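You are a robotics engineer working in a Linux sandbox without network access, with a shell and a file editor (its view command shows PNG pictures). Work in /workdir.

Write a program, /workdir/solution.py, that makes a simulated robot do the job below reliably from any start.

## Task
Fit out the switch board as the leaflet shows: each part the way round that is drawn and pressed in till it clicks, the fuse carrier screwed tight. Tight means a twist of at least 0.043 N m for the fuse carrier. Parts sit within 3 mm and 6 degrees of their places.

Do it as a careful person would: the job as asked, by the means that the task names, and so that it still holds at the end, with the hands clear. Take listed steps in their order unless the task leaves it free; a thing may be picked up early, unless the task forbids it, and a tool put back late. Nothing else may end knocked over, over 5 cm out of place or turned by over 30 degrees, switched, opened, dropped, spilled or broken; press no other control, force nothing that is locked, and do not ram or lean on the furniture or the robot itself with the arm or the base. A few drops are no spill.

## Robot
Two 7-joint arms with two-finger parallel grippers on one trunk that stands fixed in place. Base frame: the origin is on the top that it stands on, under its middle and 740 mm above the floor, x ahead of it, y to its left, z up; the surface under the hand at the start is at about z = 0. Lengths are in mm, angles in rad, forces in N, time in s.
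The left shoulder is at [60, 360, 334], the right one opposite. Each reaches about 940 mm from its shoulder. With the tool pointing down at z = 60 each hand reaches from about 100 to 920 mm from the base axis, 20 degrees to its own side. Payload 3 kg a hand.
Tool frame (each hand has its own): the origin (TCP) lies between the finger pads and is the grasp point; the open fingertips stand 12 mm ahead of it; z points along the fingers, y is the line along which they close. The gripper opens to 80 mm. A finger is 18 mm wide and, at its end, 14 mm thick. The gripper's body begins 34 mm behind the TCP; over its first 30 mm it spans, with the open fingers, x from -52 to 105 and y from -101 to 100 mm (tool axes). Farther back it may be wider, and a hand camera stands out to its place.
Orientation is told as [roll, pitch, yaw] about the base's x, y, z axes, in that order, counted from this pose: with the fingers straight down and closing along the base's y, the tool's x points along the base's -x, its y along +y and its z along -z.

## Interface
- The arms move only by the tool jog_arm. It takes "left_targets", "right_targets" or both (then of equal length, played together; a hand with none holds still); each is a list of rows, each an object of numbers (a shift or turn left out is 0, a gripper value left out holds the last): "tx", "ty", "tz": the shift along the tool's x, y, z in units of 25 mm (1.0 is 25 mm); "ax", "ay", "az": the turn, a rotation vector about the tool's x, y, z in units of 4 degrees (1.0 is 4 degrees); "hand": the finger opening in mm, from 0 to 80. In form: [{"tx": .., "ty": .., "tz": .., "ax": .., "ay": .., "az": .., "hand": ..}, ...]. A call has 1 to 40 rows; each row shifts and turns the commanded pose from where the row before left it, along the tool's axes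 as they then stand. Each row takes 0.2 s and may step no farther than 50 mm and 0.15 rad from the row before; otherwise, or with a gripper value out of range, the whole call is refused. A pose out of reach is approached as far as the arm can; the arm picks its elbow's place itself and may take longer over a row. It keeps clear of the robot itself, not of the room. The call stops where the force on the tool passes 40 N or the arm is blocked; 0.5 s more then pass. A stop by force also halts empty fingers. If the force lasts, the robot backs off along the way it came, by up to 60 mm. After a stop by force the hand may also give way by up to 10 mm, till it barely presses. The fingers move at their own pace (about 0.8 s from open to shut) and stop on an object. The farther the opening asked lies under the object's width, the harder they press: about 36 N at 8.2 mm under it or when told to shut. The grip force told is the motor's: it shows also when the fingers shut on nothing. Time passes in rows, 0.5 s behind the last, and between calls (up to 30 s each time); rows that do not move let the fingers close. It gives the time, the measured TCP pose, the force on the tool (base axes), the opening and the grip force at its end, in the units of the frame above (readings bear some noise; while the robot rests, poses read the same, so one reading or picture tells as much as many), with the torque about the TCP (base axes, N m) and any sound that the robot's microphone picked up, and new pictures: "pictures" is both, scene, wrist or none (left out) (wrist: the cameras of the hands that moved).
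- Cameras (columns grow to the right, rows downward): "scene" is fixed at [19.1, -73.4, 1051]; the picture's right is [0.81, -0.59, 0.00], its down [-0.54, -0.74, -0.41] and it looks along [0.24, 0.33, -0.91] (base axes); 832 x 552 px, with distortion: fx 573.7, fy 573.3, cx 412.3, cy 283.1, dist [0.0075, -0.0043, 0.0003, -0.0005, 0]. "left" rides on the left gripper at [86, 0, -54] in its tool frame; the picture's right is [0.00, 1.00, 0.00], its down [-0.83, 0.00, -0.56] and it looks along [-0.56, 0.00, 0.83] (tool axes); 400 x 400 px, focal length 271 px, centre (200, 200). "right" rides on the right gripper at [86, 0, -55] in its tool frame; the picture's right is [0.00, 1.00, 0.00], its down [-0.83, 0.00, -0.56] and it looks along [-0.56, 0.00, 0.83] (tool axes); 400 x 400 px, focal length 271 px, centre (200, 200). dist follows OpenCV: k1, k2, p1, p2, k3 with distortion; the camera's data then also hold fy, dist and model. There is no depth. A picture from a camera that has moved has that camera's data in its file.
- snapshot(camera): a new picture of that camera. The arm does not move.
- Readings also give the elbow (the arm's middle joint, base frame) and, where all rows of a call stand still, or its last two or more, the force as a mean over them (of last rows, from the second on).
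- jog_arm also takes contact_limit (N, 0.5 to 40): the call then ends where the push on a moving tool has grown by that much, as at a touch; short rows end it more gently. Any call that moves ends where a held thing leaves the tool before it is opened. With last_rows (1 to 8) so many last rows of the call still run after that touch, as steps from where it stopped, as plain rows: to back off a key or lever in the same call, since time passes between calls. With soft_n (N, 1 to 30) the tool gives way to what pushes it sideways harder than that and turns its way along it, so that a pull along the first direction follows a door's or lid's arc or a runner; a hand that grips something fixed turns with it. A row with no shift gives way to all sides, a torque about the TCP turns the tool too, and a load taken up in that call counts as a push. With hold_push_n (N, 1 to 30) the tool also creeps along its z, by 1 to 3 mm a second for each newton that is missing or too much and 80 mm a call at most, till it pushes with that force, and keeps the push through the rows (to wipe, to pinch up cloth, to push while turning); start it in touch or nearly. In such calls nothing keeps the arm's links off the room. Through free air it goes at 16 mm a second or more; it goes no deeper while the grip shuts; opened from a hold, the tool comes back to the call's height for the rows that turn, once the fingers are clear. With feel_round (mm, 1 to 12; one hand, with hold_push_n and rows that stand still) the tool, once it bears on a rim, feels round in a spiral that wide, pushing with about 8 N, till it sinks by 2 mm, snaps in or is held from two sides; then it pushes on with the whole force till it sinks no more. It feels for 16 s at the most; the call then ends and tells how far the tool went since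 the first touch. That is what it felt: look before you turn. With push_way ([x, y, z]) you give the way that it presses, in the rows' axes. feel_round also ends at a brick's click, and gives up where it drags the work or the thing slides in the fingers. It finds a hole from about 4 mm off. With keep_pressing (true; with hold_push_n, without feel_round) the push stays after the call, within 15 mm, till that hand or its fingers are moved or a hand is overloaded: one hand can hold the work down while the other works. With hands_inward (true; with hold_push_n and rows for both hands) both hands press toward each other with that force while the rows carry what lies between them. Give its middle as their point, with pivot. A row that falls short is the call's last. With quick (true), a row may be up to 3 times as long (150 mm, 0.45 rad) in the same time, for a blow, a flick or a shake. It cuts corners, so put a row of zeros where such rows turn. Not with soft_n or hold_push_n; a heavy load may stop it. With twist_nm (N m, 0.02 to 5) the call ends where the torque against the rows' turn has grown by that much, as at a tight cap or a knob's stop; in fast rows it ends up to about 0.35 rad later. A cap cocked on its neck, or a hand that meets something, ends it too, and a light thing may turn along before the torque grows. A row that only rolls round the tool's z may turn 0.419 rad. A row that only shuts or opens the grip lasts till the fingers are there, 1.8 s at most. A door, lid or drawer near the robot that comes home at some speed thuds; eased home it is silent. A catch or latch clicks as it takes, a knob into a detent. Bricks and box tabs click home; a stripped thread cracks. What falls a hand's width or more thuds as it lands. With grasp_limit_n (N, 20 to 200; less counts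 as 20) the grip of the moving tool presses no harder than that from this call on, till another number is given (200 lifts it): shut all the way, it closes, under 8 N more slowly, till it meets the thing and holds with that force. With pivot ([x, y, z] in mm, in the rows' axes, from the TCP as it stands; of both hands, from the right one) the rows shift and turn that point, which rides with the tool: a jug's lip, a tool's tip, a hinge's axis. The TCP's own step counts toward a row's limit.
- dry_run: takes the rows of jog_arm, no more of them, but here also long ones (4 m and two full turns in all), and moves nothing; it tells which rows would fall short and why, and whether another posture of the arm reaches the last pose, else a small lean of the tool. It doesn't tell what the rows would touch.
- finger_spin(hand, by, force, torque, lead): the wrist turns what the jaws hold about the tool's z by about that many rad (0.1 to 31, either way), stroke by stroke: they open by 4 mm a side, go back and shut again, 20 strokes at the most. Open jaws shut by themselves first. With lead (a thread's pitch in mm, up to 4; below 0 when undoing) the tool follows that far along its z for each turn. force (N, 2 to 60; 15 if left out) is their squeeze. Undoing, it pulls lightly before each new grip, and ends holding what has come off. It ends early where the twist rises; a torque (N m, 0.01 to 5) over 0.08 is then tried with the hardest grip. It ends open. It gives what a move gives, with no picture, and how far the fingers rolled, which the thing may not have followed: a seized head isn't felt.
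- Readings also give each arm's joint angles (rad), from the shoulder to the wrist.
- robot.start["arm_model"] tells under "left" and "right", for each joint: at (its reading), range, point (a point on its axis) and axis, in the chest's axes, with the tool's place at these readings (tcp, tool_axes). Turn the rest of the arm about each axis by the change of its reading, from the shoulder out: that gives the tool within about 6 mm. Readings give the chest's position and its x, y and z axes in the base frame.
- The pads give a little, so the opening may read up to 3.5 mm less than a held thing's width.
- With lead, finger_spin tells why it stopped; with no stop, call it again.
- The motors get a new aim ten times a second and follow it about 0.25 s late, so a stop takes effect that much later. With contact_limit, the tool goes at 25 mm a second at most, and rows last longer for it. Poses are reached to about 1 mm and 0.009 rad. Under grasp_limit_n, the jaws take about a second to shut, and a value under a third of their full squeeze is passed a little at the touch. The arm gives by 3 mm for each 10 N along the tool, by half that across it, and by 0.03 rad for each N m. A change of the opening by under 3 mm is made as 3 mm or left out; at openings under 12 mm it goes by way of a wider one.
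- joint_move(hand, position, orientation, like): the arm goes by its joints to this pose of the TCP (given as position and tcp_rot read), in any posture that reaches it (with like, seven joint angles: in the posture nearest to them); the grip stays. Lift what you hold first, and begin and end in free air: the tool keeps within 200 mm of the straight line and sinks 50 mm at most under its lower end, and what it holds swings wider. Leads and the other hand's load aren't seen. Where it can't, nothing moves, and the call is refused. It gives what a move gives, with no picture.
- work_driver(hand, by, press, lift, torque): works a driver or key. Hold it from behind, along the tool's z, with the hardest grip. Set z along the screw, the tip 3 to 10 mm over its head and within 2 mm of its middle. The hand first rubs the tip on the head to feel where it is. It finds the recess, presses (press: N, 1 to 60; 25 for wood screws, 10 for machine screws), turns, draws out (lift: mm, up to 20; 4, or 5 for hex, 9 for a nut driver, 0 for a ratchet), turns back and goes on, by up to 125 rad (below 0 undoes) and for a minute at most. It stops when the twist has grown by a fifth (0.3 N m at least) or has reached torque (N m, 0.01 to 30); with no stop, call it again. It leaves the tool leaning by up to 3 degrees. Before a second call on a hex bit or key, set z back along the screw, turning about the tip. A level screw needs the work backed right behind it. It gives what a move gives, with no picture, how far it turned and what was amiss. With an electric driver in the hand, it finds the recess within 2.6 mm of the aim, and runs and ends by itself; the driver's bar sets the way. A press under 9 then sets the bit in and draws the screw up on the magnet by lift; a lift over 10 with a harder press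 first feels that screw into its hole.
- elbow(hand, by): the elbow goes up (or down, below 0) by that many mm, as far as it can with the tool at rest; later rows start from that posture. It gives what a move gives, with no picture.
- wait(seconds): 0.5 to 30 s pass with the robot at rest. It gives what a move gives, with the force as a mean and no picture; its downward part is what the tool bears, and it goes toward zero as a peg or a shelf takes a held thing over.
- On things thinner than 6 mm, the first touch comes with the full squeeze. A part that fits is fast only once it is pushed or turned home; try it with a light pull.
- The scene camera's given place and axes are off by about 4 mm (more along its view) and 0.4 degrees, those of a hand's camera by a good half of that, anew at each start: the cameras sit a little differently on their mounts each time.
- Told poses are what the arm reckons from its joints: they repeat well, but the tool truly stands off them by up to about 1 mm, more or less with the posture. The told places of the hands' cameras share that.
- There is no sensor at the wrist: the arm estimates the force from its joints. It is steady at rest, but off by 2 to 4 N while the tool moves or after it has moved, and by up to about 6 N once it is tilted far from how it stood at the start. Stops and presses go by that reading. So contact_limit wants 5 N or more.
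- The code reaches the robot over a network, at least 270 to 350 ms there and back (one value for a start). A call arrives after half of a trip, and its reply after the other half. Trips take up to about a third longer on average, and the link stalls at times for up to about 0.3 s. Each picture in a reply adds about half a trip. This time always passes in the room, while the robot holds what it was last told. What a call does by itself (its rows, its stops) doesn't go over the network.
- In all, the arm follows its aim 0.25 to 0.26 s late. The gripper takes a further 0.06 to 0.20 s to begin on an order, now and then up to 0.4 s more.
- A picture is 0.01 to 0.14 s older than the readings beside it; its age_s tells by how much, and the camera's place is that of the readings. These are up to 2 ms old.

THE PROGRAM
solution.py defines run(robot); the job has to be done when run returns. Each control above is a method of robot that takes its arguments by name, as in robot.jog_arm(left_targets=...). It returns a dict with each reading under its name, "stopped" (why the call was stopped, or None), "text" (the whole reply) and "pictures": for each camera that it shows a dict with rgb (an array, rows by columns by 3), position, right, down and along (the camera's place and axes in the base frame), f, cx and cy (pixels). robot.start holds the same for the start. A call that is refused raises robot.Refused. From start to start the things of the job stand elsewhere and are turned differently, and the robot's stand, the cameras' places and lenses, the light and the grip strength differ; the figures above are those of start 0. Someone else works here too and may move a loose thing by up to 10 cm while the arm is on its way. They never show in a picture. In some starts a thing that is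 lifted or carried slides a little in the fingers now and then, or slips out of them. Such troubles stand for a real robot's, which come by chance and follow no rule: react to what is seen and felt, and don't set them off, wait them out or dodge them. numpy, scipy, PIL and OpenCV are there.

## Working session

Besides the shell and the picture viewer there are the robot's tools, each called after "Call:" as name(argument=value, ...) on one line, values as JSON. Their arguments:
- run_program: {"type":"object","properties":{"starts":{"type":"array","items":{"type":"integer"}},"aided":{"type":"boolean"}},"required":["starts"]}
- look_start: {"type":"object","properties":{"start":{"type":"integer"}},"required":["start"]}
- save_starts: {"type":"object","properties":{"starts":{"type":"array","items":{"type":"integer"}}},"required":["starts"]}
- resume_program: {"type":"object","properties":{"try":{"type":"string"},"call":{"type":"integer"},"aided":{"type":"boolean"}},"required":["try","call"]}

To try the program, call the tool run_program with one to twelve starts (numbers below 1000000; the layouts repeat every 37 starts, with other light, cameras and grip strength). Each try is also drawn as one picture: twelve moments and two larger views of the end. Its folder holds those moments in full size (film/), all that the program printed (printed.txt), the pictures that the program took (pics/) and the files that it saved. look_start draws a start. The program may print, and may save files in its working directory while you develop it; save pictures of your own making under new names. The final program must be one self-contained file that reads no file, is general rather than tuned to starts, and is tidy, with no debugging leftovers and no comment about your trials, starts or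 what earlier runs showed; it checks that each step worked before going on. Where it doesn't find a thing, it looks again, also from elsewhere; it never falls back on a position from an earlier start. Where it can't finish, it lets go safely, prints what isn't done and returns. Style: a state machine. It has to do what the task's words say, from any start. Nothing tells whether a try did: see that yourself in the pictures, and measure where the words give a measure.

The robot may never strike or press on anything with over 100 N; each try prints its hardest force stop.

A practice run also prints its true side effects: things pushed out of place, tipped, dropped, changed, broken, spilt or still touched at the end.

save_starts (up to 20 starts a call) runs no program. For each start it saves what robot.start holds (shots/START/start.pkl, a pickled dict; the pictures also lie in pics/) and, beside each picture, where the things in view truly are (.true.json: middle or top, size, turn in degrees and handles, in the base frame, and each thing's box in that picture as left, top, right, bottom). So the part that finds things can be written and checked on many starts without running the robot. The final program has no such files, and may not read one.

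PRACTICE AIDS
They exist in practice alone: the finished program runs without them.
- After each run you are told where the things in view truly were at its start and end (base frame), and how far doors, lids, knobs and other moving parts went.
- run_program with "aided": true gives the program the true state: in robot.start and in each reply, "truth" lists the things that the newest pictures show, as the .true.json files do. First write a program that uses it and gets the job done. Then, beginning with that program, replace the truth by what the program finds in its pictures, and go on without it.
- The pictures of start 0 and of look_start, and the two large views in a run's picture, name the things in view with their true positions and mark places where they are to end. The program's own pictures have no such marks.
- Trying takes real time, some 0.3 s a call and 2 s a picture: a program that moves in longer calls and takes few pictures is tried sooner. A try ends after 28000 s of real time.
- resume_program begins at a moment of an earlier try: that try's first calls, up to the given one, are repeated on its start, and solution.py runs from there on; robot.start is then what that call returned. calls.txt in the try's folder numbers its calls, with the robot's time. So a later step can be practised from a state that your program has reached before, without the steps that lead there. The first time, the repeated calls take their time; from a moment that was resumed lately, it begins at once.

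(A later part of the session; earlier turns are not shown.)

```bash
cd /workdir && cat src/00_head.py src/10_parts.py
```

```text
"""Fits out the modular switch board with two arms, as its leaflet shows.

Lengths are in mm, angles in rad, poses are 4 x 4 matrices in the base frame.
"""
import collections
import copy
import enum
import itertools

import cv2
import numpy as np
from scipy.ndimage import gaussian_filter
from scipy.optimize import linear_sum_assignment
from scipy.spatial import ConvexHull
from scipy.spatial.transform import Rotation

# ----------------------------------------------------------------------------
# Geometry
# ----------------------------------------------------------------------------

X, Y, Z = np.eye(3)
DEG = np.pi / 180


def shift(x=0.0, y=0.0, z=0.0):
    pose = np.eye(4)
    pose[:3, 3] = x, y, z
    return pose


def turn(axis, angle=1.0):
    pose = np.eye(4)
    pose[:3, :3] = Rotation.from_rotvec(np.multiply(axis, angle)).as_matrix()
    return pose


def frame(x, y, z, origin=(0, 0, 0)):
    pose = np.eye(4)
    pose[:3] = np.column_stack([x, y, z, origin])
    pose[:3, :3] = Rotation.from_matrix(pose[:3, :3]).as_matrix()
    return pose


inv = np.linalg.inv


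def apply(pose, points):
    return np.asarray(points, float) @ pose[:3, :3].T + pose[:3, 3]


def norm(vectors):
    return np.linalg.norm(vectors, axis=-1)


def unit(vectors):
    return vectors / np.maximum(norm(vectors), 1e-9)[..., None]


def twist(start, end):
    """Shift and rotation vector from one pose to another, in the first one's axes."""
    step = inv(start) @ end
    return np.r_[step[:3, 3], Rotation.from_matrix(step[:3, :3]).as_rotvec()]


def moved(pose, step):
    return pose @ shift(*step[:3]) @ turn(step[3:])


def raised(pose, height):
    return shift(z=height) @ pose


def gap(a, b):
    return norm(a[:3, 3] - b[:3, 3])


# ----------------------------------------------------------------------------
# Shapes of the parts. A part's z points out of the board, its y the way of the
# plate's arrow. The origin lies in the face on which the part comes to rest.
# ----------------------------------------------------------------------------

def prism(outline, z0, z1):
    return np.array([(x, y, z) for z in (z0, z1) for x, y in outline], float)


def block(width, length, z0, z1, x=0.0, y=0.0):
    corners = itertools.product((x - width / 2, x + width / 2), (y - length / 2, y + length / 2))
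    return prism(list(corners), z0, z1)


def disc(diameter, z0, z1, x=0.0, y=0.0, sides=16):
    angles = np.arange(sides) * 2 * np.pi / sides
    return prism(np.c_[x + diameter / 2 * np.cos(angles), y + diameter / 2 * np.sin(angles)], z0, z1)


class Shape:
    """A union of coloured convex solids, with points sampled along its edges."""

    def __init__(self, solids, spacing=2.0):
        self.solids = solids
        self.colours = np.array([colour for _, colour in solids] + ["table"])
        self.corners = np.vstack([points for points, _ in solids])
        self.low, self.high = self.corners.min(0), self.corners.max(0)
        self.middle = (self.low + self.high) / 2
        hulls = [ConvexHull(points) for points, _ in solids]
        large = [(solid, hull.volume) for solid, hull in zip(solids, hulls) if hull.volume > 2500]
        self.bulk = np.array([point for (points, _), _ in large for point in points])
        self.telltales = {paint: 0.12 * volume ** (2 / 3) for (_, paint), volume in large}
        planes = [np.unique(hull.equations.round(5) + 0.0, axis=0) for hull in hulls]
        self.first = np.cumsum([0] + [len(p) for p in planes[:-1]])
        self.planes = np.vstack(planes)
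        self.owner = np.repeat(np.arange(len(solids)), [len(p) for p in planes])
        self.edges = self.sample_edges(hulls, spacing)

    def sample_edges(self, hulls, spacing):
        """Rows of point, tangent and the two faces' normals; seams are left out."""
        rows, covered = [], 0.5
        for hull in hulls:
            for i, j in np.ndindex(hull.neighbors.shape):
                n1, n2 = hull.equations[[i, hull.neighbors[i, j]], :3]
                a, b = hull.points[np.delete(hull.simplices[i], j)]
                if i < hull.neighbors[i, j] and n1 @ n2 < 0.9999 and norm(b - a) > 0.3:
                    count, covered = divmod(covered + norm(b - a) / spacing, 1)
                    rows += [np.r_[a + (b - a) * (k + 0.5) / count, unit(b - a), n1, n2] for k in range(int(count))]
        rows = np.array(rows).reshape(-1, 4, 3)
        point, _, n1, n2 = rows.transpose(1, 0, 2)
        own = self.colour_at(point - 0.02 * (n1 + n2))
        beside = [self.colour_at(point + 0.02 * way) for way in (n1 - n2, n2 - n1)]
        return rows[(beside[0] != own) & (beside[1] != own)]

    def colour_at(self, points):
        depth = np.maximum.reduceat(points @ self.planes[:, :3].T + self.planes[:, 3], self.first, axis=1)
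        return self.colours[np.where(depth.min(1) < 0, depth.argmin(1), -1)]

    def cast(self, eye, rays):
        """How many ray lengths from the eye each ray meets the shape, and the colour and normal there."""
        rate = rays @ self.planes[:, :3].T
        rate[abs(rate) < 1e-9] = 1e-9
        reach = -(self.planes[:, :3] @ eye + self.planes[:, 3]) / rate
        entries = np.where(rate < 0, reach, 0)
        enter = np.maximum.reduceat(entries, self.first, axis=1)
        leave = np.minimum.reduceat(np.where(rate > 0, reach, np.inf), self.first, axis=1)
        enter[enter >= leave] = np.inf
        nearest, solid = enter.min(1), enter.argmin(1)
        face = np.where(self.owner == solid[:, None], entries, -1).argmax(1)
        return nearest, self.colours[np.where(np.isfinite(nearest), solid, -1)], self.planes[face, :3]


PITCH, ROW, SLOT = 23.4, 37.0, 40.4
FLANGE, FLANGE_LENGTH = 10.0, 46.0
BODY, BODY_LENGTH = 22.0, 40.0
PLATE_SIZE, PLATE_THICK, RIM = (184.0, 160.0), 8.0, 8.0
BOX_HEIGHT, WALL = 50.0, 12.0
DECK = BOX_HEIGHT + PLATE_THICK
PRINT = 0.1


def module(units, colour, *details):
    width = units * PITCH - 3.4
    body = np.vstack([block(width, BODY_LENGTH, 3 - BODY, 0.4), block(width - 4, BODY_LENGTH - 4, -BODY, 3 - BODY)])
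    return Shape([(body, "dark"), (block(units * PITCH - 0.9, FLANGE_LENGTH - 0.6, 0.4, FLANGE), colour), *details])


def switch(colour, mark):
    wedge = np.vstack([block(18, 20, FLANGE, FLANGE + 1, y=10), [(-9, 20, FLANGE + 4), (9, 20, FLANGE + 4)]])
    return module(1, colour, (wedge, colour), (block(18, 20, FLANGE, FLANGE + 1, y=-10), colour),
                  (block(13, 7, FLANGE + 1, FLANGE + 1 + PRINT, y=-13), mark))


def dot(diameter, x, y):
    return disc(diameter, FLANGE, FLANGE + PRINT, x, y, sides=12), "dark"


def label(width, length, y, colour):
    return block(width, length, FLANGE, FLANGE + PRINT, y=y), colour


def walls(width, length, thick, z0, z1):
    return ([block(width, thick, z0, z1, y=s * (length - thick) / 2) for s in (-1, 1)]
            + [block(thick, length - 2 * thick, z0, z1, x=s * (width - thick) / 2) for s in (-1, 1)])


def back_box():
    lower, upper = walls(*PLATE_SIZE, WALL, 6, BOX_HEIGHT - 3), walls(*PLATE_SIZE, WALL - 2, 6, BOX_HEIGHT)
    solids = [block(*PLATE_SIZE, 0, 6)] + [np.vstack(pair) for pair in zip(lower, upper)]
    return Shape([(solid, "wood") for solid in solids], spacing=5.0)


def grid_plate():
    width, length = PLATE_SIZE
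    slot, rib, z0 = SLOT, 3.0, -PLATE_THICK
    side = width / 2 - 3 * PITCH + rib / 2
    border = length / 2 - ROW - slot / 2
    bars = [block(width, 2 * ROW - slot, z0, 0)]
    for s in (-1, 1):
        bars.append(block(width, border, z0, 0, y=s * (length - border) / 2))
        bars += [block(side, slot, z0, 0, x=e * (width - side) / 2, y=s * ROW) for e in (-1, 1)]
        bars += [block(rib, slot, z0, 0, x=s * k * PITCH, y=s * ROW) for k in (-2, -1, 0, 1)]
    arrow = [prism([(-9, -2), (9, -2), (0, 7)], 0, PRINT), block(6.4, 5, 0, PRINT, y=-4.5)]
    rim = walls(width - 2 * WALL - 1, length - 2 * WALL - 1, 4, z0 - RIM, z0)
    return Shape([(bar, "grey") for bar in rim + bars] + [(part, "red") for part in arrow], spacing=4.0)


SHAPES = {
    "back box": back_box(),
    "grid plate": grid_plate(),
    "white switch": switch("white", "red"),
    "red switch": switch("red", "white"),
    "pilot lamp": module(1, "white", (block(13, 28, FLANGE, FLANGE + 2), "green")),
    "fuse holder": module(1, "dark", dot(6, 0, 0), label(14, 5, -17, "yellow")),
    "charging port": module(1, "blue", label(13, 4, 8, "dark"), label(13, 4, -8, "dark")),
    "socket": module(2, "white", dot(7.5, 0, 11), dot(5.5, -9.5, -11), dot(5.5, 9.5, -11)),
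    "fan regulator": module(2, "white", (np.vstack([disc(6, FLANGE, FLANGE + 8), [(0, 0, FLANGE + 11)]]), "steel"),
                            *[dot(1.6 + 0.66 * k, 18 * np.cos((215 - 50 * k) * DEG), 18 * np.sin((215 - 50 * k) * DEG))
                              for k in range(6)]),
    "fuse carrier": Shape([(disc(5, -20, -15), "steel"), (disc(5, -5, 0), "steel"), (disc(15.8, 0, 15), "orange")]),
    "knob": Shape([(disc(27.6, 0, 16), "dark")]),
    "fuse stand": Shape([(block(40, 40, 0, 24), "tan"), (disc(6, 24, 24 + PRINT), "dark")]),
}


OPEN, FINGERTIP = 80.0, 12.0


def finger_solids(opening):
    """The pads, tips and flaring shanks of both fingers, in the tool frame."""
    tip = block(19, 15, -11, FINGERTIP, y=opening / 2 + 7)
    shank = np.vstack([block(19, 6, -11, -10, y=opening / 2 + 12), block(23, 26, -34, -25, y=opening / 2 + 14)])
    return [points * (1, side, 1) for points in (tip, shank) for side in (-1, 1)]


def finger_pads():
    """The dark pads of the open fingers, without the edges of their grooved faces."""
    pads = Shape([(block(17.4, 9.5, -5.3, 9.7, y=side * (OPEN + 9.5) / 2), "dark") for side in (-1, 1)]
                 + [(block(17, 1, -6, -5.3, y=side * (OPEN / 2 + 8.6)), "white") for side in (-1, 1)], spacing=0.7)
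    _, y, z = pads.edges[:, 0].T
    pads.edges = pads.edges[(abs(y) > OPEN / 2 + 3) & (z > -5.4) & ((z > -5.2) | (abs(y) < OPEN / 2 + 8.3))]
    return pads


PADS = finger_pads()
```

```bash
cd /workdir && cat src/20_vision.py
```

```text
# ----------------------------------------------------------------------------
# Pictures
# ----------------------------------------------------------------------------

# The tints that each paint passes through: lit, shaded, then in gloss or bounced light.
# A tint is three logarithms relative to the bench: brightness, red to green, blue to green.
PAINTS = {
    "table": ((0.2, 0.01, -0.01), (-0.55, 0.03, -0.03), (-0.3, -0.07, 0.07), (0.1, -0.06, 0.06)),
    "wood": ((-0.08, 0.06, 0.0), (-1.05, 0.23, -0.3)),
    "tan": ((0.4, -0.01, -0.17), (-0.65, 0.09, -0.3)),
    "dark": ((-0.3, -0.23, 0.23), (-1.4, -0.11, 0.09), (-1.9, 0.0, 0.0), (-1.15, 0.02, -0.03)),
    "grey": ((0.5, -0.25, 0.25), (-0.6, -0.2, 0.18)),
    "steel": ((0.6, -0.2, 0.18), (-0.1, -0.19, 0.15)),
    "white": ((0.95, -0.22, 0.2), (-0.1, -0.16, 0.13), (0.3, -0.22, 0.2)),
    "red": ((0.1, 0.8, 0.17), (-0.75, 0.95, -0.05)),
    "blue": ((0.15, -0.6, 0.75), (-0.85, -0.45, 0.68)),
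    "green": ((-0.2, -0.85, -0.35), (-0.95, -0.72, -0.55), (-0.85, -0.65, -0.22), (0.1, -0.45, 0.05)),
    "orange": ((0.3, 0.39, -0.55), (-0.6, 0.47, -0.8), (-1.05, 0.5, -0.86), (-0.1, 0.38, -0.45)),
    "yellow": ((0.4, -0.07, -0.65), (-0.7, 0.0, -0.58)),
}


def tints(rgb):
    logs = np.log(rgb + 6.0)
    return np.stack([np.log(rgb.mean(-1) + 6.0), logs[..., 0] - logs[..., 1], logs[..., 2] - logs[..., 1]], -1)


def likeness(tint, paint):
    """How well tints match a paint in any light, from 0 to 1."""
    stops = np.float32(PAINTS[paint])
    vivid = norm(stops[:2, 1:].mean(0) - (-0.2, 0.18))
    spread = np.float32([0.17, *[0.05 + 0.16 * max(vivid - 0.3, 0)] * 2])
    squares = np.inf
    for start, end in zip(stops, stops[1:]):
        offset, span = (tint - start) / spread, (end - start) / spread
        offset -= np.clip(offset @ span / (span @ span), 0, 1)[..., None] * span
        squares = np.minimum(squares, (offset ** 2).sum(-1))
    return (1 + squares / 6) ** -2.5


def sample(image, pixels):
    """An image's values at an array of (column, row) places; 0 outside."""
    return cv2.remap(image, np.float32(pixels), None, cv2.INTER_LINEAR)


def fill_hull(image, pixels, value):
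    cv2.fillConvexPoly(image, cv2.convexHull(np.int32(np.clip(pixels, -2000, 2000) * 16)), value, shift=4)


class View:
    """One picture of a hand's camera."""

    def __init__(self, hand, picture):
        self.hand, self.tool, self.opening = hand, hand.pose, hand.opening
        self.told = frame(picture["right"], picture["down"], picture["along"], picture["position"])
        self.focal, self.centre = picture["f"], np.array([picture["cx"], picture["cy"]]) - 0.5
        self.image = cv2.GaussianBlur(np.float32(picture["rgb"]), (0, 0), 0.7)
        self.clear = np.ones(self.image.shape[:2], np.float32)
        self.depth = self.explained = None

    @property
    def camera(self):
        return self.told @ self.hand.mount

    @property
    def eye(self):
        return self.camera[:3, 3]

    def project(self, points):
        local = apply(inv(self.camera), points)
        return local[..., :2] / np.maximum(local[..., 2:], 1.0) * self.focal + self.centre

    def behind(self, *solids):
        """This picture without what convex solids hide."""
        mask, view = np.ones_like(self.clear), copy.copy(self)
        for points in solids:
            fill_hull(mask, self.project(points), 0)
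        view.clear = self.clear * cv2.erode(mask, np.ones((5, 5)))
        return view

    def behind_fingers(self):
        return self.behind(*[apply(self.tool, points) for points in finger_solids(self.opening)])

    def against(self, things):
        """This picture with the depth of the bench or thing that each pixel should show, and how well it does."""
        view, size = copy.copy(self), self.clear.shape
        pixels = np.indices(size).reshape(2, -1)[::-1].T
        rays = unit(np.c_[(pixels - self.centre) / self.focal, np.ones(len(pixels))]) @ self.camera[:3, :3].T
        depth, paints = self.eye[2] / np.maximum(-rays[:, 2], 0.01), np.full(len(rays), "table", "U8")
        for thing in things:
            met = np.flatnonzero(thing.obstacle().hides(self.eye + rays * depth[:, None], self.eye))
            for some in np.array_split(met, len(met) // 3000 + 1):
                reach, paint, _ = thing.shape.cast(apply(inv(thing.pose), self.eye), rays[some] @ thing.pose[:3, :3])
                nearer = reach < depth[some]
                depth[some[nearer]], paints[some[nearer]] = reach[nearer], paint[nearer]
        tint, paints = self.tints(), paints.reshape(size)
        view.depth = np.float32(depth.reshape(size))
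        view.explained = np.max([likeness(tint, paint) * cv2.dilate(np.uint8(paints == paint), np.ones((3, 3)))
                                 for paint in PAINTS], 0)
        return view

    def tints(self):
        return tints(self.image) - np.float32(self.hand.bench)

    def shows(self, points):
        return sample(self.clear, self.project(points)[None])[0] > 0.99

    def tints_at(self, points):
        """Tints relative to the bench at a grid of points, and which of them are in sight."""
        pixels = self.project(points)
        return tints(sample(self.image, pixels)) - np.float32(self.hand.bench), sample(self.clear, pixels) > 0.99

    def shade(self, paints, upward):
        """The colours that faces of these paints should have, by how far they face upward."""
        lit, shaded = np.array([PAINTS[paint][:2] for paint in paints]).reshape(-1, 2, 3).transpose(1, 0, 2)
        tint = shaded + (lit - shaded) * np.clip(upward, 0, 1)[:, None] + self.hand.bench
        ratios = np.exp(tint[:, [1, 1, 2]] * (1, 0, 1))
        return ratios / ratios.mean(1, keepdims=True) * np.exp(tint[:, :1])


def bench_tint(views):
    """The tint of the bench before the robot, as one camera sees it."""
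    points = np.stack(np.broadcast_arrays(np.arange(140, 430, 4.0)[:, None], np.arange(-330, 360, 4.0), 0.0), -1)
    pixels = [view.project(points) for view in views]
    tint = np.vstack([tints(sample(view.image, at))[sample(view.clear, at) > 0.99] for view, at in zip(views, pixels)])
    warmth = tint[:, 1] - tint[:, 2]
    return np.median(tint[abs(warmth - np.percentile(warmth, 60)) < 0.13], 0)


def calibrate(hand, views):
    """Learns how a hand's camera sees the bench, and from the finger pads how it sits on its mount."""
    hand.bench, hand.mount = bench_tint(views), np.eye(4)
    view = copy.copy(views[0])
    view.image, view.clear = np.median([each.image for each in views], 0), np.ones_like(view.clear)
    starts = [view.tool @ shift(x, y) for x in (-5, 0, 5) for y in (-3, 3)]
    pose, _ = best_fit(PADS, starts, [view], (8, 8, 8, 1e-4, 1e-4, 1e-4), view.tool, (14, 9, 5, 3, 2, 2), "white")
    pose, support = fit(PADS, pose, [view], (3, 3, 3, 0.003, 0.003, 0.003), view.tool, (2, 2), "white")
    if support > 0.45:
        hand.mount = inv(view.told) @ view.tool @ inv(pose) @ view.told


def find_edges(shape, pose, view, reach, backdrop):
    """For each edge point in sight: where it is, how far off it shows (px), how clearly, and px per mm of shift."""
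    eye = apply(inv(pose), view.eye)
    point, tangent, n1, n2 = shape.edges.transpose(1, 0, 2)
    rays = point - eye
    across = unit(np.cross(rays, tangent))
    sharp = ((n1 * n2).sum(1) < 0.8) | ((rays * n1).sum(1) * (rays * n2).sum(1) < 0)
    chosen = sharp & view.shows(apply(pose, point)) & (abs((unit(rays) * tangent).sum(1)) < 0.95)
    chosen[chosen] = shape.cast(eye, rays[chosen])[0] > 1 - 0.15 / norm(rays[chosen])
    point, across, rays = point[chosen], across[chosen], rays[chosen]
    if not len(point):
        return np.zeros((0, 3)), np.zeros(0), np.zeros(0), np.zeros((0, 3))
    colours, outline = [], False
    for side in (-0.3, 0.3):
        depth, paints, normals = shape.cast(eye, rays + side * across)
        missed = np.isinf(depth)
        colours.append(view.shade(np.where(missed, backdrop or "table", paints),
                                  np.where(missed, 0.75, normals @ pose[2, :3])))
        outline = outline | missed
    step = colours[1] - colours[0]
    hue = colours[1] / colours[1].mean(1, keepdims=True) - colours[0] / colours[0].mean(1, keepdims=True)
    step = np.where((outline & (norm(hue) > 0.55))[:, None], 50 * hue, step)
    unsure = (outline & (backdrop is None)) | (norm(step) < 15)
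    useful = outline | ~unsure
    places = apply(pose, point)
    pixels = view.project(places)
    rates = np.stack([view.project(places + 0.01 * axis) - pixels for axis in (X, Y, Z)], 1) / 0.01
    along = unit(np.einsum("ni,nij->nj", tangent[chosen] @ pose[:3, :3].T, rates))
    normal = along[:, ::-1] * (-1, 1)
    normal *= np.sign(np.einsum("ni,nij,nj->n", across @ pose[:3, :3].T, rates, normal))[:, None]
    offsets = np.arange(-reach - 1, reach + 1.01, 0.5)
    line = pixels[:, None] + normal[:, None] * offsets[:, None]
    profile = sum(sample(view.image, line + k * along[:, None]) for k in (-1, 0, 1)) / 3
    slope = profile[:, 2:] - profile[:, :-2]
    slope = np.where(unsure[:, None], norm(slope), (slope * unit(step)[:, None]).sum(-1))
    before, middle, after, offsets = slope[:, :-2], slope[:, 1:-1], slope[:, 2:], offsets[2:-2]
    peaks = np.where((middle >= before) & (middle > after), np.maximum(middle, 0), 0)
    best = np.arange(len(peaks)), (peaks * np.exp(-(offsets / reach) ** 2)).argmax(1)
    fine = 0.25 * (before - after)[best] / np.minimum((before - 2 * middle + after)[best], -1e-6)
    useful &= sample(view.clear, line).min(1) > 0.99
    found = (places, offsets[best[1]] + np.clip(fine, -0.25, 0.25), np.minimum(peaks[best] / 12, 1) ** 2,
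             np.einsum("nij,nj->ni", rates, normal))
    return tuple(values[useful] for values in found)


def edges_in_sight(shape, pose, views):
    return sum(len(find_edges(shape, pose, view, 1.5, "table")[0]) for view in views)


def fit(shape, guess, views, slack, axes=np.eye(4), reaches=(6, 4, 3, 2, 2, 1.5, 1.5), backdrop="table"):
    """The pose near a guess whose edges match the pictures, and the share of edges that do.

    slack tells how far the guess may be off along and about the given axes.
    """
    pivot = axes.copy()
    pivot[:3, 3] = apply(guess, shape.middle)
    stiffness, change, pose, support = 1 / np.square(slack), np.zeros(6), guess, 0.0
    for reach in reaches:
        found = [find_edges(shape, pose, view, reach, backdrop) for view in views]
        places, offsets, clearness, rates = (np.concatenate(column) for column in zip(*found))
        if len(places) < 8:
            return guess, 0.0
        rates = rates @ pivot[:3, :3]
        jacobian = np.c_[rates, np.cross(apply(inv(pivot), places) - change[:3], rates)]
        step = np.zeros(6)
        for scale in (reach / 2, reach / 3, reach / 4):
            weighted = jacobian.T * clearness / (1 + ((offsets - jacobian @ step) / scale) ** 2)
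            step = np.linalg.solve(weighted @ jacobian + np.diag(stiffness), weighted @ offsets - stiffness * change)
        change += step
        pose = moved(pivot, change) @ inv(pivot) @ guess
        support = np.mean((abs(offsets - jacobian @ step) < 0.8) & (clearness > 0.1))
    return pose, support


def best_fit(shape, guesses, *arguments, **options):
    return max((fit(shape, guess, *arguments, **options) for guess in guesses), key=lambda result: result[1])


def rate_guesses(guesses, views, cell, surround, offsets=np.zeros((1, 3)), radius=40.0):
    """How well painted (shape, pose) guesses, shifted by each offset, match the pictures.

    Gives the matching area in mm^2 (less what contradicts), and the area of each guess.
    surround tells how much it counts that the backdrop shows round a guess.
    """
    middle = np.mean([apply(pose, shape.middle) for shape, pose in guesses], 0)
    paints = ["table", *sorted({paint for shape, _ in guesses for _, paint in shape.solids})]
    half = int(radius / cell)
    wide = half + int(norm(offsets).max() / cell) + 1
    scores, areas = np.zeros((len(guesses), len(offsets))), np.zeros(len(guesses))
    for view in views:
        ahead = unit(middle - view.eye)
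        right = unit(np.cross(view.camera[:3, 1], ahead))
        sight, distance = frame(right, np.cross(ahead, right), ahead, view.eye), norm(middle - view.eye)
        steps = np.arange(-wide, wide + 1) * cell
        patch = apply(sight, np.stack(np.broadcast_arrays(steps, steps[:, None], distance), -1))
        tint, seen = view.tints_at(patch)
        likes = np.array([likeness(tint, paint) for paint in paints])
        if view.explained is not None:
            likes[0] = sample(view.explained, view.project(patch))
            seen &= sample(view.depth, view.project(patch)) > distance - 10
        likes /= np.maximum(likes.max(0), 0.25)
        gains = likes - likes[0] - (1 - np.maximum(likes, likes[0])) / 2
        gains[0] = surround * (likes[0] - 1)
        windows = np.lib.stride_tricks.sliding_window_view(np.float32(gains * seen), (2 * half + 1,) * 2, (1, 2))
        column, row = np.round(offsets @ sight[:3, :2] / cell).astype(int).T + wide - half
        labels = np.zeros((len(guesses), 2 * half + 1, 2 * half + 1), np.uint8)
        for label, (shape, pose) in zip(labels, guesses):
            placing = inv(sight) @ pose
            height = inv(placing)[2, 3]
            for points, paint in sorted(shape.solids, key=lambda solid: -abs(solid[0][:, 2].mean() - height)):
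                local = apply(placing, points)
                fill_hull(label, local[:, :2] / local[:, 2:] * distance / cell + half, paints.index(paint) + 1)
            label[(cv2.dilate(label, np.ones((2 * round(3 / cell) + 1,) * 2)) > 0) & (label == 0)] = 1
        for k, window in enumerate(windows):
            scores += np.float32(labels == k + 1).reshape(len(labels), -1) @ window[row, column].reshape(len(row), -1).T
        areas += (labels > 1).sum((1, 2))
    return scores * cell ** 2 / len(views), areas * cell ** 2 / len(views)
```

```bash
cd /workdir && sed -n 1,270p src/25_room.py
```

```text
# ----------------------------------------------------------------------------
# What lies on the bench
# ----------------------------------------------------------------------------

class Obstacle:
    """A box with rounded edges."""

    def __init__(self, pose, half, rounding=0.0):
        self.pose, self.half, self.rounding = pose, np.asarray(half, float), rounding

    @classmethod
    def between(cls, low, high, rounding=0.0, pose=np.eye(4)):
        return cls(pose @ shift(*np.add(low, high) / 2), np.subtract(high, low) / 2, rounding)

    def distance(self, points):
        beyond = abs((points - self.pose[:3, 3]) @ self.pose[:3, :3]) - self.half
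        return norm(np.maximum(beyond, 0)) + np.minimum(beyond.max(-1), 0) - self.rounding

    def hides(self, points, eye):
        """Whether it stands between the eye and each point."""
        start, half = apply(inv(self.pose), eye), self.half + 0.8 * self.rounding
        rays = (points - eye) @ self.pose[:3, :3] + 1e-9
        near, far = (-start - np.sign(rays) * half) / rays, (-start + np.sign(rays) * half) / rays
        return np.maximum(near.max(-1), 0) < np.minimum(far.min(-1), 1)

    def corners(self):
        return apply(self.pose, np.array(list(itertools.product((-1, 1), repeat=3))) * self.half)


def robot_body(shoulders):
    """The camera mast and the arms' feet, with the berth that the robot gives them."""
    parts = [Obstacle.between((0, 0, -50), (0, 0, 20), 52), Obstacle.between((-80, -25, 85), (70, 25, 106), 2),
             Obstacle.between((-2000, -20, 100), (15, 20, 2000), 14)]
    for x, y, _ in shoulders:
        parts += [Obstacle.between((x, y, -50), (x, y, 220), 101),
                  Obstacle.between((x - 150, y - 92, -50), (x + 25, y + 92, 22), 4),
                  Obstacle.between((x - 150, y - 70, 0), (x, y + 70, 130), 14)]
    return parts


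def leaflet(foot, width=420.0):
    """An A3 sheet that leans back from the middle of its foot."""
    return Obstacle.between((0, -width / 2, -170), (300, width / 2, 0), pose=foot @ turn(Y, -63.5 * DEG))


class Thing:
    """One part of the job, and where it was seen last.

    It is sure once its face has been seen from near by, and askew if it lies or leans on something else.
    """

    def __init__(self, kind, pose):
        self.kind, self.shape, self.pose, self.sure, self.askew = kind, SHAPES[kind], pose, False, False

    @property
    def middle(self):
        return apply(self.pose, self.shape.middle)

    def obstacle(self):
        return Obstacle.between(self.shape.low, self.shape.high, pose=self.pose)

    def pieces(self):
        return [Obstacle.between(points.min(0), points.max(0), pose=self.pose) for points, _ in self.shape.solids]

    def follow(self, views, least):
        """Refines its pose; tells whether the pictures show it there."""
        guess = self.pose if self.askew else rested(self.shape, self.pose, self.middle)
        slack, backdrop = ((3, 3, 2, 0.04, 0.04, 0.1), None) if self.askew else (ON_BENCH, "table")
        pose, match = fit(self.shape, guess, views, slack, reaches=(8, 6, 4, 3, 2, 1.5, 1.5), backdrop=backdrop)
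        if self.kind in SMALL_PARTS and not self.askew:
            _, match, pose = max(examine(lookalikes(self.kind), pose, views).values(), key=lambda found: found.match)
            pose = nearest([pose @ spin for spin in spins(4)], guess)
        if match > least:
            self.pose = pose
        return match > least


Finding = collections.namedtuple("Finding", "score match pose")
ON_BENCH, ANYHOW = (6, 6, 0.3, 0.002, 0.002, 0.2), (6, 6, 6, 0.2, 0.2, 0.2)
BIG_PARTS = ["back box", "grid plate", "board"]
MODULES = ["white switch"] * 4 + ["fan regulator", "socket", "red switch", "pilot lamp", "fuse holder", "charging port"]
SMALL_PARTS = MODULES + ["fuse carrier", "knob", "fuse stand"]
LOOKALIKES = [("white switch", "pilot lamp"), ("socket", "fan regulator"), ("red switch",), ("charging port",),
              ("fuse holder",), ("knob",), ("fuse carrier",), ("fuse stand",)]
MODULE_RESTS = [np.eye(4), turn(Y, -86 * DEG), turn(X, 83 * DEG), turn(X, np.pi)]
WAYS_ROUND = {"socket": 4, "fan regulator": 4, "white switch": 2, "red switch": 2, "fuse holder": 2}
END_FOR_END = shift(z=15.5) @ turn(X, np.pi)
RESTS = {"knob": [np.eye(4), turn(Y, -np.pi / 2)], "fuse carrier": [turn(Y, -np.pi / 2), turn(X, np.pi)],
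         "fuse stand": [np.eye(4)]}


def lookalikes(kind):
    return next((group for group in LOOKALIKES if kind in group), ())


def rested(shape, rotation, place):
    """The pose of a shape, turned so, that lies on the bench with its middle over a place."""
    x, y, _ = apply(rotation, shape.middle)
    return shift(place[0] - x, place[1] - y, -apply(rotation, shape.corners)[:, 2].min()) @ rotation


def spins(count):
    return [turn(Z, 2 * np.pi * k / count) for k in range(count)]


def nearest(poses, other):
    """The pose that is turned most like another."""
    return min(poses, key=lambda pose: norm(twist(pose, other)[3:]))


def tell_apart(kinds, pose, views, surround=0.0):
    """For each of some parts with one outline: (score, quality, pose) of the way round that fits best."""
    guesses = [(kind, pose @ spin) for kind in kinds for spin in spins(WAYS_ROUND.get(kind, 1))]
    scores, areas = rate_guesses([(SHAPES[kind], pose) for kind, pose in guesses], views, 0.6, surround)
    return {guesses[i][0]: (scores[i, 0], scores[i, 0] / areas[i], guesses[i][1]) for i in np.argsort(scores[:, 0])}


def bore_down(pose, views):
    """The knob's pose, turned end for end if need be so that its black bore lies in its underside."""
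    rings = np.array([disc(diameter, 0, 0)[:16] for diameter in (3, 17)])
    vote = 0.0
    for view, (side, underside) in itertools.product(views, ((1, pose), (-1, pose @ END_FOR_END))):
        tint, seen = view.tints_at(apply(underside, rings))
        facing = max(-underside[:3, 2] @ unit(view.eye - underside[:3, 3]) - 0.2, 0)
        vote += side * seen.all() * facing * (np.diff(np.median(tint[..., 0], 1))[0] - 0.25) / gap(view.camera, pose)
    return pose if vote >= 0 else rested(SHAPES["knob"], pose @ END_FOR_END, apply(pose, 8 * Z))


def examine(kinds, guess, views, surround=0.0):
    """For each of some parts with one outline: how its paints and its edges match, and its pose."""
    findings = {}
    for kind, (score, quality, pose) in tell_apart(kinds, guess, views, surround).items():
        shape, starts = SHAPES[kind], [pose] + [pose @ END_FOR_END] * (kind == "fuse carrier")
        fits = [fit(shape, rested(shape, start, apply(start, shape.middle)), views, ON_BENCH, reaches=(4, 3, 2, 1.5, 1.5))
                for start in starts]
        proofs = [(support - 0.4) * edges_in_sight(shape, pose, views) for pose, support in fits]
        pose, support = fits[int(proofs[-1] > proofs[0] + 4)]
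        findings[kind] = Finding(score * (1 + support), min(1.25 * support, (support + quality) / 2),
                                 bore_down(pose, views) if kind == "knob" else pose)
    return findings


def identify(place, views, span=15.0, groups=LOOKALIKES):
    """What may lie near a place: the best finding for each kind of part."""
    steps = np.arange(-span - 16, span + 17, 2.0)
    patch = np.stack(np.broadcast_arrays(place[0] + steps, place[1] + steps[:, None], 12.0), -1)
    seen = [view.tints_at(patch) for view in views]
    area = {paint: 4 * max(((likeness(tint, paint) > np.maximum(likeness(tint, "table"), 0.3)) & clear).sum()
                           for tint, clear in seen) for paint in PAINTS}
    guesses = []
    for group in groups:
        shape = SHAPES[group[0]]
        if all(area[paint] > least for paint, least in shape.telltales.items()):
            for rest in RESTS.get(group[0], MODULE_RESTS):
                yaws = np.arange(0, 180 if abs(rest[2, 2]) > 0.9 else 360, 15) * DEG
                guesses += [(group, rested(shape, turn(Z, yaw) @ rest, place)) for yaw in yaws]
    if not guesses:
        return {}
    steps = np.arange(-span, span + 1, 2.0)
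    offsets = np.array([(x, y, 0) for x in steps for y in steps])
    scores, areas = rate_guesses([(SHAPES[group[0]], pose) for group, pose in guesses], views, 1.8, 0.6, offsets)
    best, tried, results = scores.max(1), [], {}
    for i in np.argsort(-best):
        group, pose = guesses[i]
        if len(tried) == 4 or best[i] < 0.7 * best.max():
            break
        if best[i] < 0.15 * areas[i] or any(g == group and norm(twist(p, pose)[3:]) < 0.6 for g, p in tried):
            continue
        tried.append((group, pose))
        pose = shift(*offsets[scores[i].argmax()]) @ pose
        pose, _ = fit(SHAPES[group[0]], pose, views, ON_BENCH, reaches=(4, 3, 2))
        for kind, found in examine(group, pose, views, 0.6).items():
            if found.score > results.get(kind, (0,))[0]:
                results[kind] = found
    return results


def identify_askew(kind, place, views):
    """The best finding for a part that lies anyhow near a place."""
    shape, ranks = SHAPES[kind], np.arange(100)
    rotations = [turn(Z, 2.4 * k) @ turn(Y, np.arccos(1 - (k + 0.5) / 50)) @ turn(Z, spin * DEG)
                 for k in ranks for spin in (range(0, 180, 20) if kind in MODULES else [0])]
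    guesses = [(shape, shift(*place) @ rotation @ shift(*-shape.middle)) for rotation in rotations]
    offsets = np.array(list(itertools.product(np.arange(-12, 13, 3.0), repeat=3)))
    scores, _ = rate_guesses(guesses, views, 2.0, 0.4, offsets)
    fits = [fit(shape, shift(*offsets[scores[i].argmax()]) @ guesses[i][1], views, ANYHOW, backdrop=None)
            for i in np.argsort(-scores.max(1))[:16]]
    scores, areas = rate_guesses([(shape, pose) for pose, _ in fits], views, 0.8, 0.4)
    return max((Finding(score * support, (support + score / area) / 2, pose)
                for (pose, support), score, area in zip(fits, scores[:, 0], areas)), key=lambda found: found.score)


def best_of(results):
    return max(results, key=lambda kind: results[kind][0])


class Chart:
    """Pictures laid flat on a level plane over the bench."""

    CELL = 3.0
    XS, YS = np.arange(-30, 720, CELL), np.arange(-500, 960, CELL)

    def __init__(self, views, height, screens=()):
        self.points = np.stack(np.broadcast_arrays(self.XS[:, None], self.YS, height), -1)
        self.tints, self.seen = (np.array(layers) for layers in zip(*[view.tints_at(self.points) for view in views]))
        for view, seen in zip(views, self.seen):
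            behind = view.eye + (self.points - view.eye) * view.eye[2] / (view.eye[2] - height)
            for screen in screens:
                seen[seen] = ~screen.hides(behind[seen], view.eye)
        self.known = self.seen.any(0)

    def like(self, paint):
        values = np.zeros(self.seen.shape, np.float32)
        values[self.seen] = likeness(self.tints[self.seen], paint)
        return values

    def mean(self, values):
        return np.float32((values * self.seen).sum(0) / np.maximum(self.seen.sum(0), 1))

    def values_at(self, values, points):
        return sample(np.float32(values), (points[..., 1::-1] - (self.YS[0], self.XS[0])) / self.CELL)

    def bare(self):
        """Where any picture shows the bench."""
        table = self.like("table")
        shares = table / np.maximum(np.maximum(table, self.like("tan")), 0.4)
        return np.max([cv2.GaussianBlur(share, (0, 0), 0.8) for share in shares], 0) > 0.6

    def search(self, values, pattern, radius, yaws):
        """The best match of a turned pattern at each cell, from -1 to 1, and its turn."""
        steps = np.arange(-int(radius / self.CELL), int(radius / self.CELL) + 1) * self.CELL
        x, y = np.meshgrid(steps, steps, indexing="ij")
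        scores = []
        for yaw in yaws:
            weights = np.float32(pattern(x * np.cos(yaw) + y * np.sin(yaw), y * np.cos(yaw) - x * np.sin(yaw)))
            weights /= 2 * np.where(weights > 0, weights[weights > 0].sum(), -weights[weights < 0].sum())
            scores.append(cv2.filter2D(np.float32(values), -1, weights, borderType=cv2.BORDER_CONSTANT))
        return np.max(scores, 0), yaws[np.argmax(scores, 0)]

    def peaks(self, scores, least, apart):
        """Cells of the best scores, best first."""
        scores = scores.copy()
        while scores.max() > least:
            cell = np.unravel_index(scores.argmax(), scores.shape)
            yield cell
            scores[norm(self.points - self.points[cell]) < apart] = least


def beyond_plate(u, v):
    return np.maximum(abs(u) - PLATE_SIZE[0] / 2, abs(v) - PLATE_SIZE[1] / 2)


def locate(shape, chart, values, pattern, views, height, tilts=(np.eye(4),), slack=ON_BENCH):
    """The pose of the box, the plate or the board among the likely places in a chart, or None."""
    scores, yaws = chart.search(values, pattern, 135, np.arange(0, 180, 3) * DEG)
    found = []
    for cell in itertools.islice(chart.peaks(scores, 0.1, 15), 4):
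        guess = shift(*chart.points[cell][:2], height) @ turn(Z, yaws[cell])
        near = [view for view in views if view.shows(apply(guess, shape.corners)).mean() > 0.2]
        if near:
            found += [fit(shape, guess @ tilt @ half, near, slack) for tilt in tilts for half in spins(2)]
    pose, support = max(found, key=lambda result: result[1], default=(None, 0))
    return pose if support > 0.43 else None


def find_box(views):
    """Finds the box by the shaded walls inside its rim."""
    chart = Chart(views, BOX_HEIGHT)
    brightness, red, blue = np.moveaxis(chart.tints, -1, 0)
    shaded = (chart.seen & (brightness < -0.6) & (red - blue > 0.15)).any(0)
```

```bash
cd /workdir && sed -n 270,510p src/25_room.py
```

```text
    shaded = (chart.seen & (brightness < -0.6) & (red - blue > 0.15)).any(0)

    def rim(u, v):
        beyond = beyond_plate(u, v)
        return 1.0 * ((beyond < -WALL) & (beyond > -WALL - 9)) - ((beyond > 3 - WALL) & (beyond < -1))

    return locate(SHAPES["back box"], chart, (2.0 * shaded - 1) * chart.known, rim, views, 0)


def find_plate(shape, views, height, **options):
    """Finds the plate, loose or fitted, by its grey face at this height."""
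    chart, top = Chart(views, height), DECK * (shape is not SHAPES["grid plate"])

    def face(u, v):
        beyond = beyond_plate(u, v)
        slots = (abs(abs(v) - ROW) < BODY_LENGTH / 2) & (abs(u) < 3 * PITCH)
        return np.where(beyond < 0, ~slots, -1.0 * (beyond < 10))

    grey = (chart.tints[..., 0] > -0.1) & (chart.tints[..., 1] - chart.tints[..., 2] < -0.28)
    pose = locate(shape, chart, chart.mean(2.0 * grey - 1), face, views, height - top, **options)
    return None if pose is None else arrow_way(raised(pose, top), views) @ shift(z=-top)


def find_loose_plate(views):
    """Finds the plate on the bench, or else lying or leaning on the box."""
    shape, thick = SHAPES["grid plate"], PLATE_THICK + RIM
    tilts = [turn(X, a * DEG) @ turn(Y, b * DEG) for a in (-14, 0, 14) for b in (-14, 0, 14)]
    searches = itertools.chain([find_plate(shape, views, thick)], (
        find_plate(shape, views, thick + lift, tilts=tilts, slack=ANYHOW) for lift in (BOX_HEIGHT, 30, 12)))
    return next((pose for pose in searches if pose is not None), None)


def arrow_way(pose, views):
    """The plate's pose, turned if need be so that its y runs the way of the arrow: the head is the wider end."""
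    x, y = np.meshgrid(np.arange(-10, 10.1, 0.5), np.arange(-8, 8.1, 0.5))
    points = np.stack([x, y, np.full_like(x, PRINT / 2)], -1)
    arrow = 1.0 * (SHAPES["grid plate"].colour_at(points.reshape(-1, 3)) == "red").reshape(x.shape)
    vote = 0.0
    for view in views:
        tint, seen = view.tints_at(apply(pose, points))
        vote += seen.all() * (tint[..., 1] * (arrow - arrow[::-1])).sum() / gap(view.camera, pose) ** 3
    return pose if vote >= 0 else pose @ turn(Z, np.pi)


class Room:
    """What stands where, and how far the board is fitted out."""

    def __init__(self, shoulders, camera):
        self.body = robot_body(shoulders)
        self.walls = [Obstacle.between((725, -2000, 0), (2000, 2000, 2000)), Obstacle(shift(*camera), (0, 0, 0), 90),
                      Obstacle.between((-2000, -2000, 0), (2000, -610, 2000)),
                      Obstacle.between((-2000, -2000, 0), (-350, 2000, 2000))]
        self.leaflets = [leaflet(shift(440), 3000)]
        self.neighbour = Obstacle.between((0, -600, 0), (725, 2000, 115))
        self.edge = self.base = None
        self.things, self.clutter, self.fallen = [], [], set()
        self.done = 0

    @property
    def steps(self):
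        """The leaflet's steps that are still to do."""
        return STEPS[self.done:]

    def furniture(self):
        return self.body + self.walls + self.leaflets + [self.neighbour] + self.clutter

    def obstacles(self, ignore=()):
        """All that is in the way; piece by piece if a thing that lies on something else is to be taken."""
        finely = any(thing.askew for thing in ignore)
        return self.furniture() + [box for thing in self.things if thing not in ignore
                                   for box in (thing.pieces() if finely else [thing.obstacle()])]

    def chart_furniture(self, views):
        """Finds the leaflets and the edge to the neighbouring bench."""
        chart = Chart(views, 0.0, self.body + [thing.obstacle() for thing in self.things])
        bare = chart.bare()
        shares = bare.sum(0) / np.maximum(chart.known.sum(0), 1)
        ends = chart.YS[(shares < 0.12) & (chart.known.sum(0) > 60) & (chart.YS > 300)]
        self.edge = edge = ends[0] if len(ends) else chart.YS[-1]
        self.neighbour = Obstacle.between((0, edge + 85, 0), (725, 2000, 115))
        self.leaflets = [leaflet(shift(430, edge + 1100), 2000)]

        def foot(u, v):
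            before, beside = (u < 0) & (u > -15), (u > 0) & (u < 70) & (abs(v) < 240)
            return np.where(abs(v) < 210, ((u > 0) & (u < 50)) - 1.0 * before, -0.7 * beside)

        chart.known[:, chart.YS > edge - 10] = False
        scores, yaws = chart.search(chart.known * (1 - 2.0 * bare), foot, 240, np.arange(-8, 8.1, 1) * DEG)
        seen = cv2.blur(np.float32(chart.known), (int(420 / chart.CELL), 3), borderType=cv2.BORDER_CONSTANT)
        scores *= (abs(chart.points[..., 0] - 500) < 110) * (chart.points[..., 1] < edge) / np.maximum(seen, 0.3) ** 0.5
        offsets = np.arange(-450, 451, chart.CELL)
        band = np.stack(np.broadcast_arrays(np.arange(8, 40, chart.CELL)[:, None], offsets, 0.0), -1)
        for cell in chart.peaks(scores, 0.36, 400):
            line = shift(*chart.points[cell]) @ turn(Z, yaws[cell])
            covered = chart.values_at(chart.known * (1 - 4.0 * bare), apply(line, band)).mean(0)
            fits = np.convolve(covered, np.ones(int(420 / chart.CELL)), "same") - abs(offsets) / 200
            self.leaflets.append(leaflet(line @ shift(y=offsets[fits.argmax()])))

    def screens(self):
        """What may hide a small part from a camera."""
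        return self.body + self.leaflets + [thing.obstacle() for thing in self.things if thing.kind in BIG_PARTS]

    def in_sight(self, place, views, count):
        """The nearest of the pictures that show a place and its surroundings."""
        ring = place + 22 * np.array([X, -X, Y, -Y, 0.5 * Z])
        ranked = []
        for view in views:
            free = view.shows(ring) & ~np.any([screen.hides(ring, view.eye) for screen in self.screens()], 0)
            if free[-1] and free.sum() >= 3:
                ranked.append((norm(view.eye - place) + 150 * (~free).sum(), view))
        return [view for _, view in sorted(ranked, key=lambda pair: pair[0])[:count]]

    def past_screens(self, view, thing):
        """A picture without the big things that hide some of a small one."""
        corners = thing.obstacle().corners()
        return view.behind(*[other.obstacle().corners() for other in self.things if other.kind in BIG_PARTS
                             and other is not thing and other.obstacle().hides(corners, view.eye).sum() > 1
                             and thing.kind in SMALL_PARTS])

    def read_face(self, thing, view):
        """Settles a part's kind and way round by its face; a lookalike that bore that name takes the other."""
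        if thing.kind in MODULES:
            loose = [thing.kind] + [step.kind for step in self.steps]
            results = tell_apart([kind for kind in lookalikes(thing.kind) if kind in loose], thing.pose, [view])
            kind = best_of(results)
            twins = [other for other in self.things if other.kind == kind != thing.kind and not other.sure]
            for other in twins[:1]:
                other.kind, other.shape = thing.kind, thing.shape
            thing.kind, thing.shape, thing.pose, thing.sure = kind, SHAPES[kind], results[kind][2], True

    def plausible(self, results):
        """Those findings that match well enough and lie in nothing else."""
        return {kind: found for kind, found in results.items() if found.match > 0.4 and all(
            screen.distance(Thing(kind, found.pose).middle) + screen.rounding / 4 > 3 for screen in self.screens())}

    def near(self, place):
        """The things that may have been moved from, or to, a place; all of them if none is given."""
        return [thing for thing in self.things if place is None or thing.obstacle().distance(place) < 120]

    def find_big_parts(self, views, held, place=None):
        """Follows the box and the plate, or the board that they make, and looks for them afresh where that fails."""
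        joined = self.base is not None and self.base.kind == "board"
        for kind in ["board"] if joined else BIG_PARTS[:2]:
            thing = next((thing for thing in self.things + held if thing.kind == kind), None)
            if thing is not None:
                good = [view for view in views if view.shows(apply(thing.pose, thing.shape.corners)).mean() > 0.5]
                if thing not in self.near(place) or not good or thing.follow(good, 0.5):
                    continue
            if kind == "back box":
                pose = find_box(views)
            else:
                pose = find_plate(thing.shape, views, DECK) if joined else find_loose_plate(views)
            if pose is None:
                continue
            if thing is None:
                thing = Thing(kind, pose)
                self.things.append(thing)
            thing.pose = nearest([pose @ spin for spin in spins(2)], thing.pose)
            thing.askew = abs(thing.pose - rested(thing.shape, thing.pose, thing.middle)).max() > 4 or pose[2, 2] < 0.999
        self.base = next((thing for thing in self.things + held if thing.kind in ("back box", "board")), None)

    def find_small_parts(self, views, held, place=None):
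        """Drops the parts that are gone from their places and looks for all that are missing."""
        for thing in self.near(place):
            good = [view for view in self.in_sight(thing.middle, views, 3) if norm(view.eye - thing.middle) < 400]
            if thing.kind in SMALL_PARTS and good and not thing.follow(good, 0.33):
                self.things.remove(thing)
        others = self.chart_parts(views, self.missing(held))
        self.fallen &= set(self.missing(held)) | {thing.kind for thing in self.things if thing.askew}
        for kind in self.fallen & set(self.missing(held)):
            self.find_fallen(kind, [view.against(self.things) for view in views])
        return others

    def missing(self, held):
        known = collections.Counter(each.kind for each in self.things + held + STEPS[:self.done])
        return list((collections.Counter(SMALL_PARTS) - known).elements())

    def find_fallen(self, kind, views):
        """Looks for a part in any pose, at those points in space where the pictures show its paints unexplained."""
        points = np.stack(np.meshgrid(np.arange(20, 670, 4.0), np.arange(-480, self.edge, 4.0), np.arange(6, 96, 4.0)), -1)
        flat, votes = points.reshape(len(points), -1, 3), np.zeros(points.shape[:3], np.float32)
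        for view in views:
            alike = np.max([likeness(view.tints(), paint) for paint in SHAPES[kind].telltales], 0)
            strange, pixels = np.float32(alike > view.explained + 0.1), view.project(flat)
            seen = (sample(view.clear, pixels) > 0.99) & (sample(view.depth, pixels) > norm(flat - view.eye))
            votes += (seen * (sample(strange, pixels) - 0.35)).reshape(votes.shape)
        votes = gaussian_filter(votes, 1.5)
        points, votes = points[votes > 0.2], votes[votes > 0.2]
        for box in self.furniture() + [thing.obstacle() for thing in self.things if thing.kind in SMALL_PARTS]:
            votes[box.distance(points) < 6] = 0
        findings = []
        while len(findings) < 4 and votes.any():
            place = points[votes.argmax()]
            votes[norm(points - place) < 30] = 0
            near = [view for view in views if view.shows(place[None])[0]
                    and sample(view.depth, view.project(place[None, None]))[0, 0] > norm(place - view.eye)]
            if near:
                findings.append(identify_askew(kind, place, sorted(near, key=lambda view: norm(place - view.eye))[:3]))
        found = max((found for found in findings if found.match > 0.45), key=lambda found: found.score, default=None)
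        if found:
            self.things.append(Thing(kind, found.pose))
            self.things[-1].askew = True

    def chart_parts(self, views, kinds):
        """Adds those of the wanted small parts that the pictures show; gives the boxes round all else."""
        chart = Chart(views, 10.0, self.screens())
        x, y = chart.points[..., 0], chart.points[..., 1]
        taken = chart.known & ~chart.bare() & (y < self.edge - 5) & (x > 20) & (x < 670)
        for thing in self.things:
            taken &= thing.obstacle().distance(chart.points) > 8
        blobs = cv2.GaussianBlur(np.float32(taken), (0, 0), 2.5) - 0.6 * cv2.GaussianBlur(np.float32(taken), (0, 0), 9)
        sightings = []
        for cell in chart.peaks(blobs, 0.12, 34):
            near = self.in_sight(chart.points[cell], views, 3)
            results = self.plausible(identify(chart.points[cell], near)) if near else {}
            if results:
                kind = best_of(results)
                sightings.append((results[kind].score, Thing(kind, results[kind].pose).middle, results))
        places, distinct = [thing.middle for thing in self.things], []
        for _, middle, results in sorted(sightings, key=lambda sighting: -sighting[0]):
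            if all(norm(middle - place) > 28 for place in places):
                places.append(middle)
                distinct.append(results)
        values = np.array([[results[kind].score * results[kind].match ** 2 if kind in results else 0 for kind in kinds]
                           for results in distinct]).reshape(len(distinct), len(kinds))
        for i, j in zip(*linear_sum_assignment(values, maximize=True)):
            if values[i, j] > 0:
                self.things.append(Thing(kinds[j], distinct[i][kinds[j]].pose))
                taken &= self.things[-1].obstacle().distance(chart.points) > 12
                self.clutter = [box for box in self.clutter if box.distance(self.things[-1].middle) > 10]
        count, labels = cv2.connectedComponents(cv2.morphologyEx(np.uint8(taken), cv2.MORPH_OPEN, np.ones((3, 3))))
        boxes = [cv2.minAreaRect(np.float32(chart.points[labels == label][:, :2])) for label in range(1, count)]
        return [Obstacle(shift(*middle) @ turn(Z, angle * DEG), (*np.add(size, 4) / 2, 22))
                for middle, size, angle in boxes]
```

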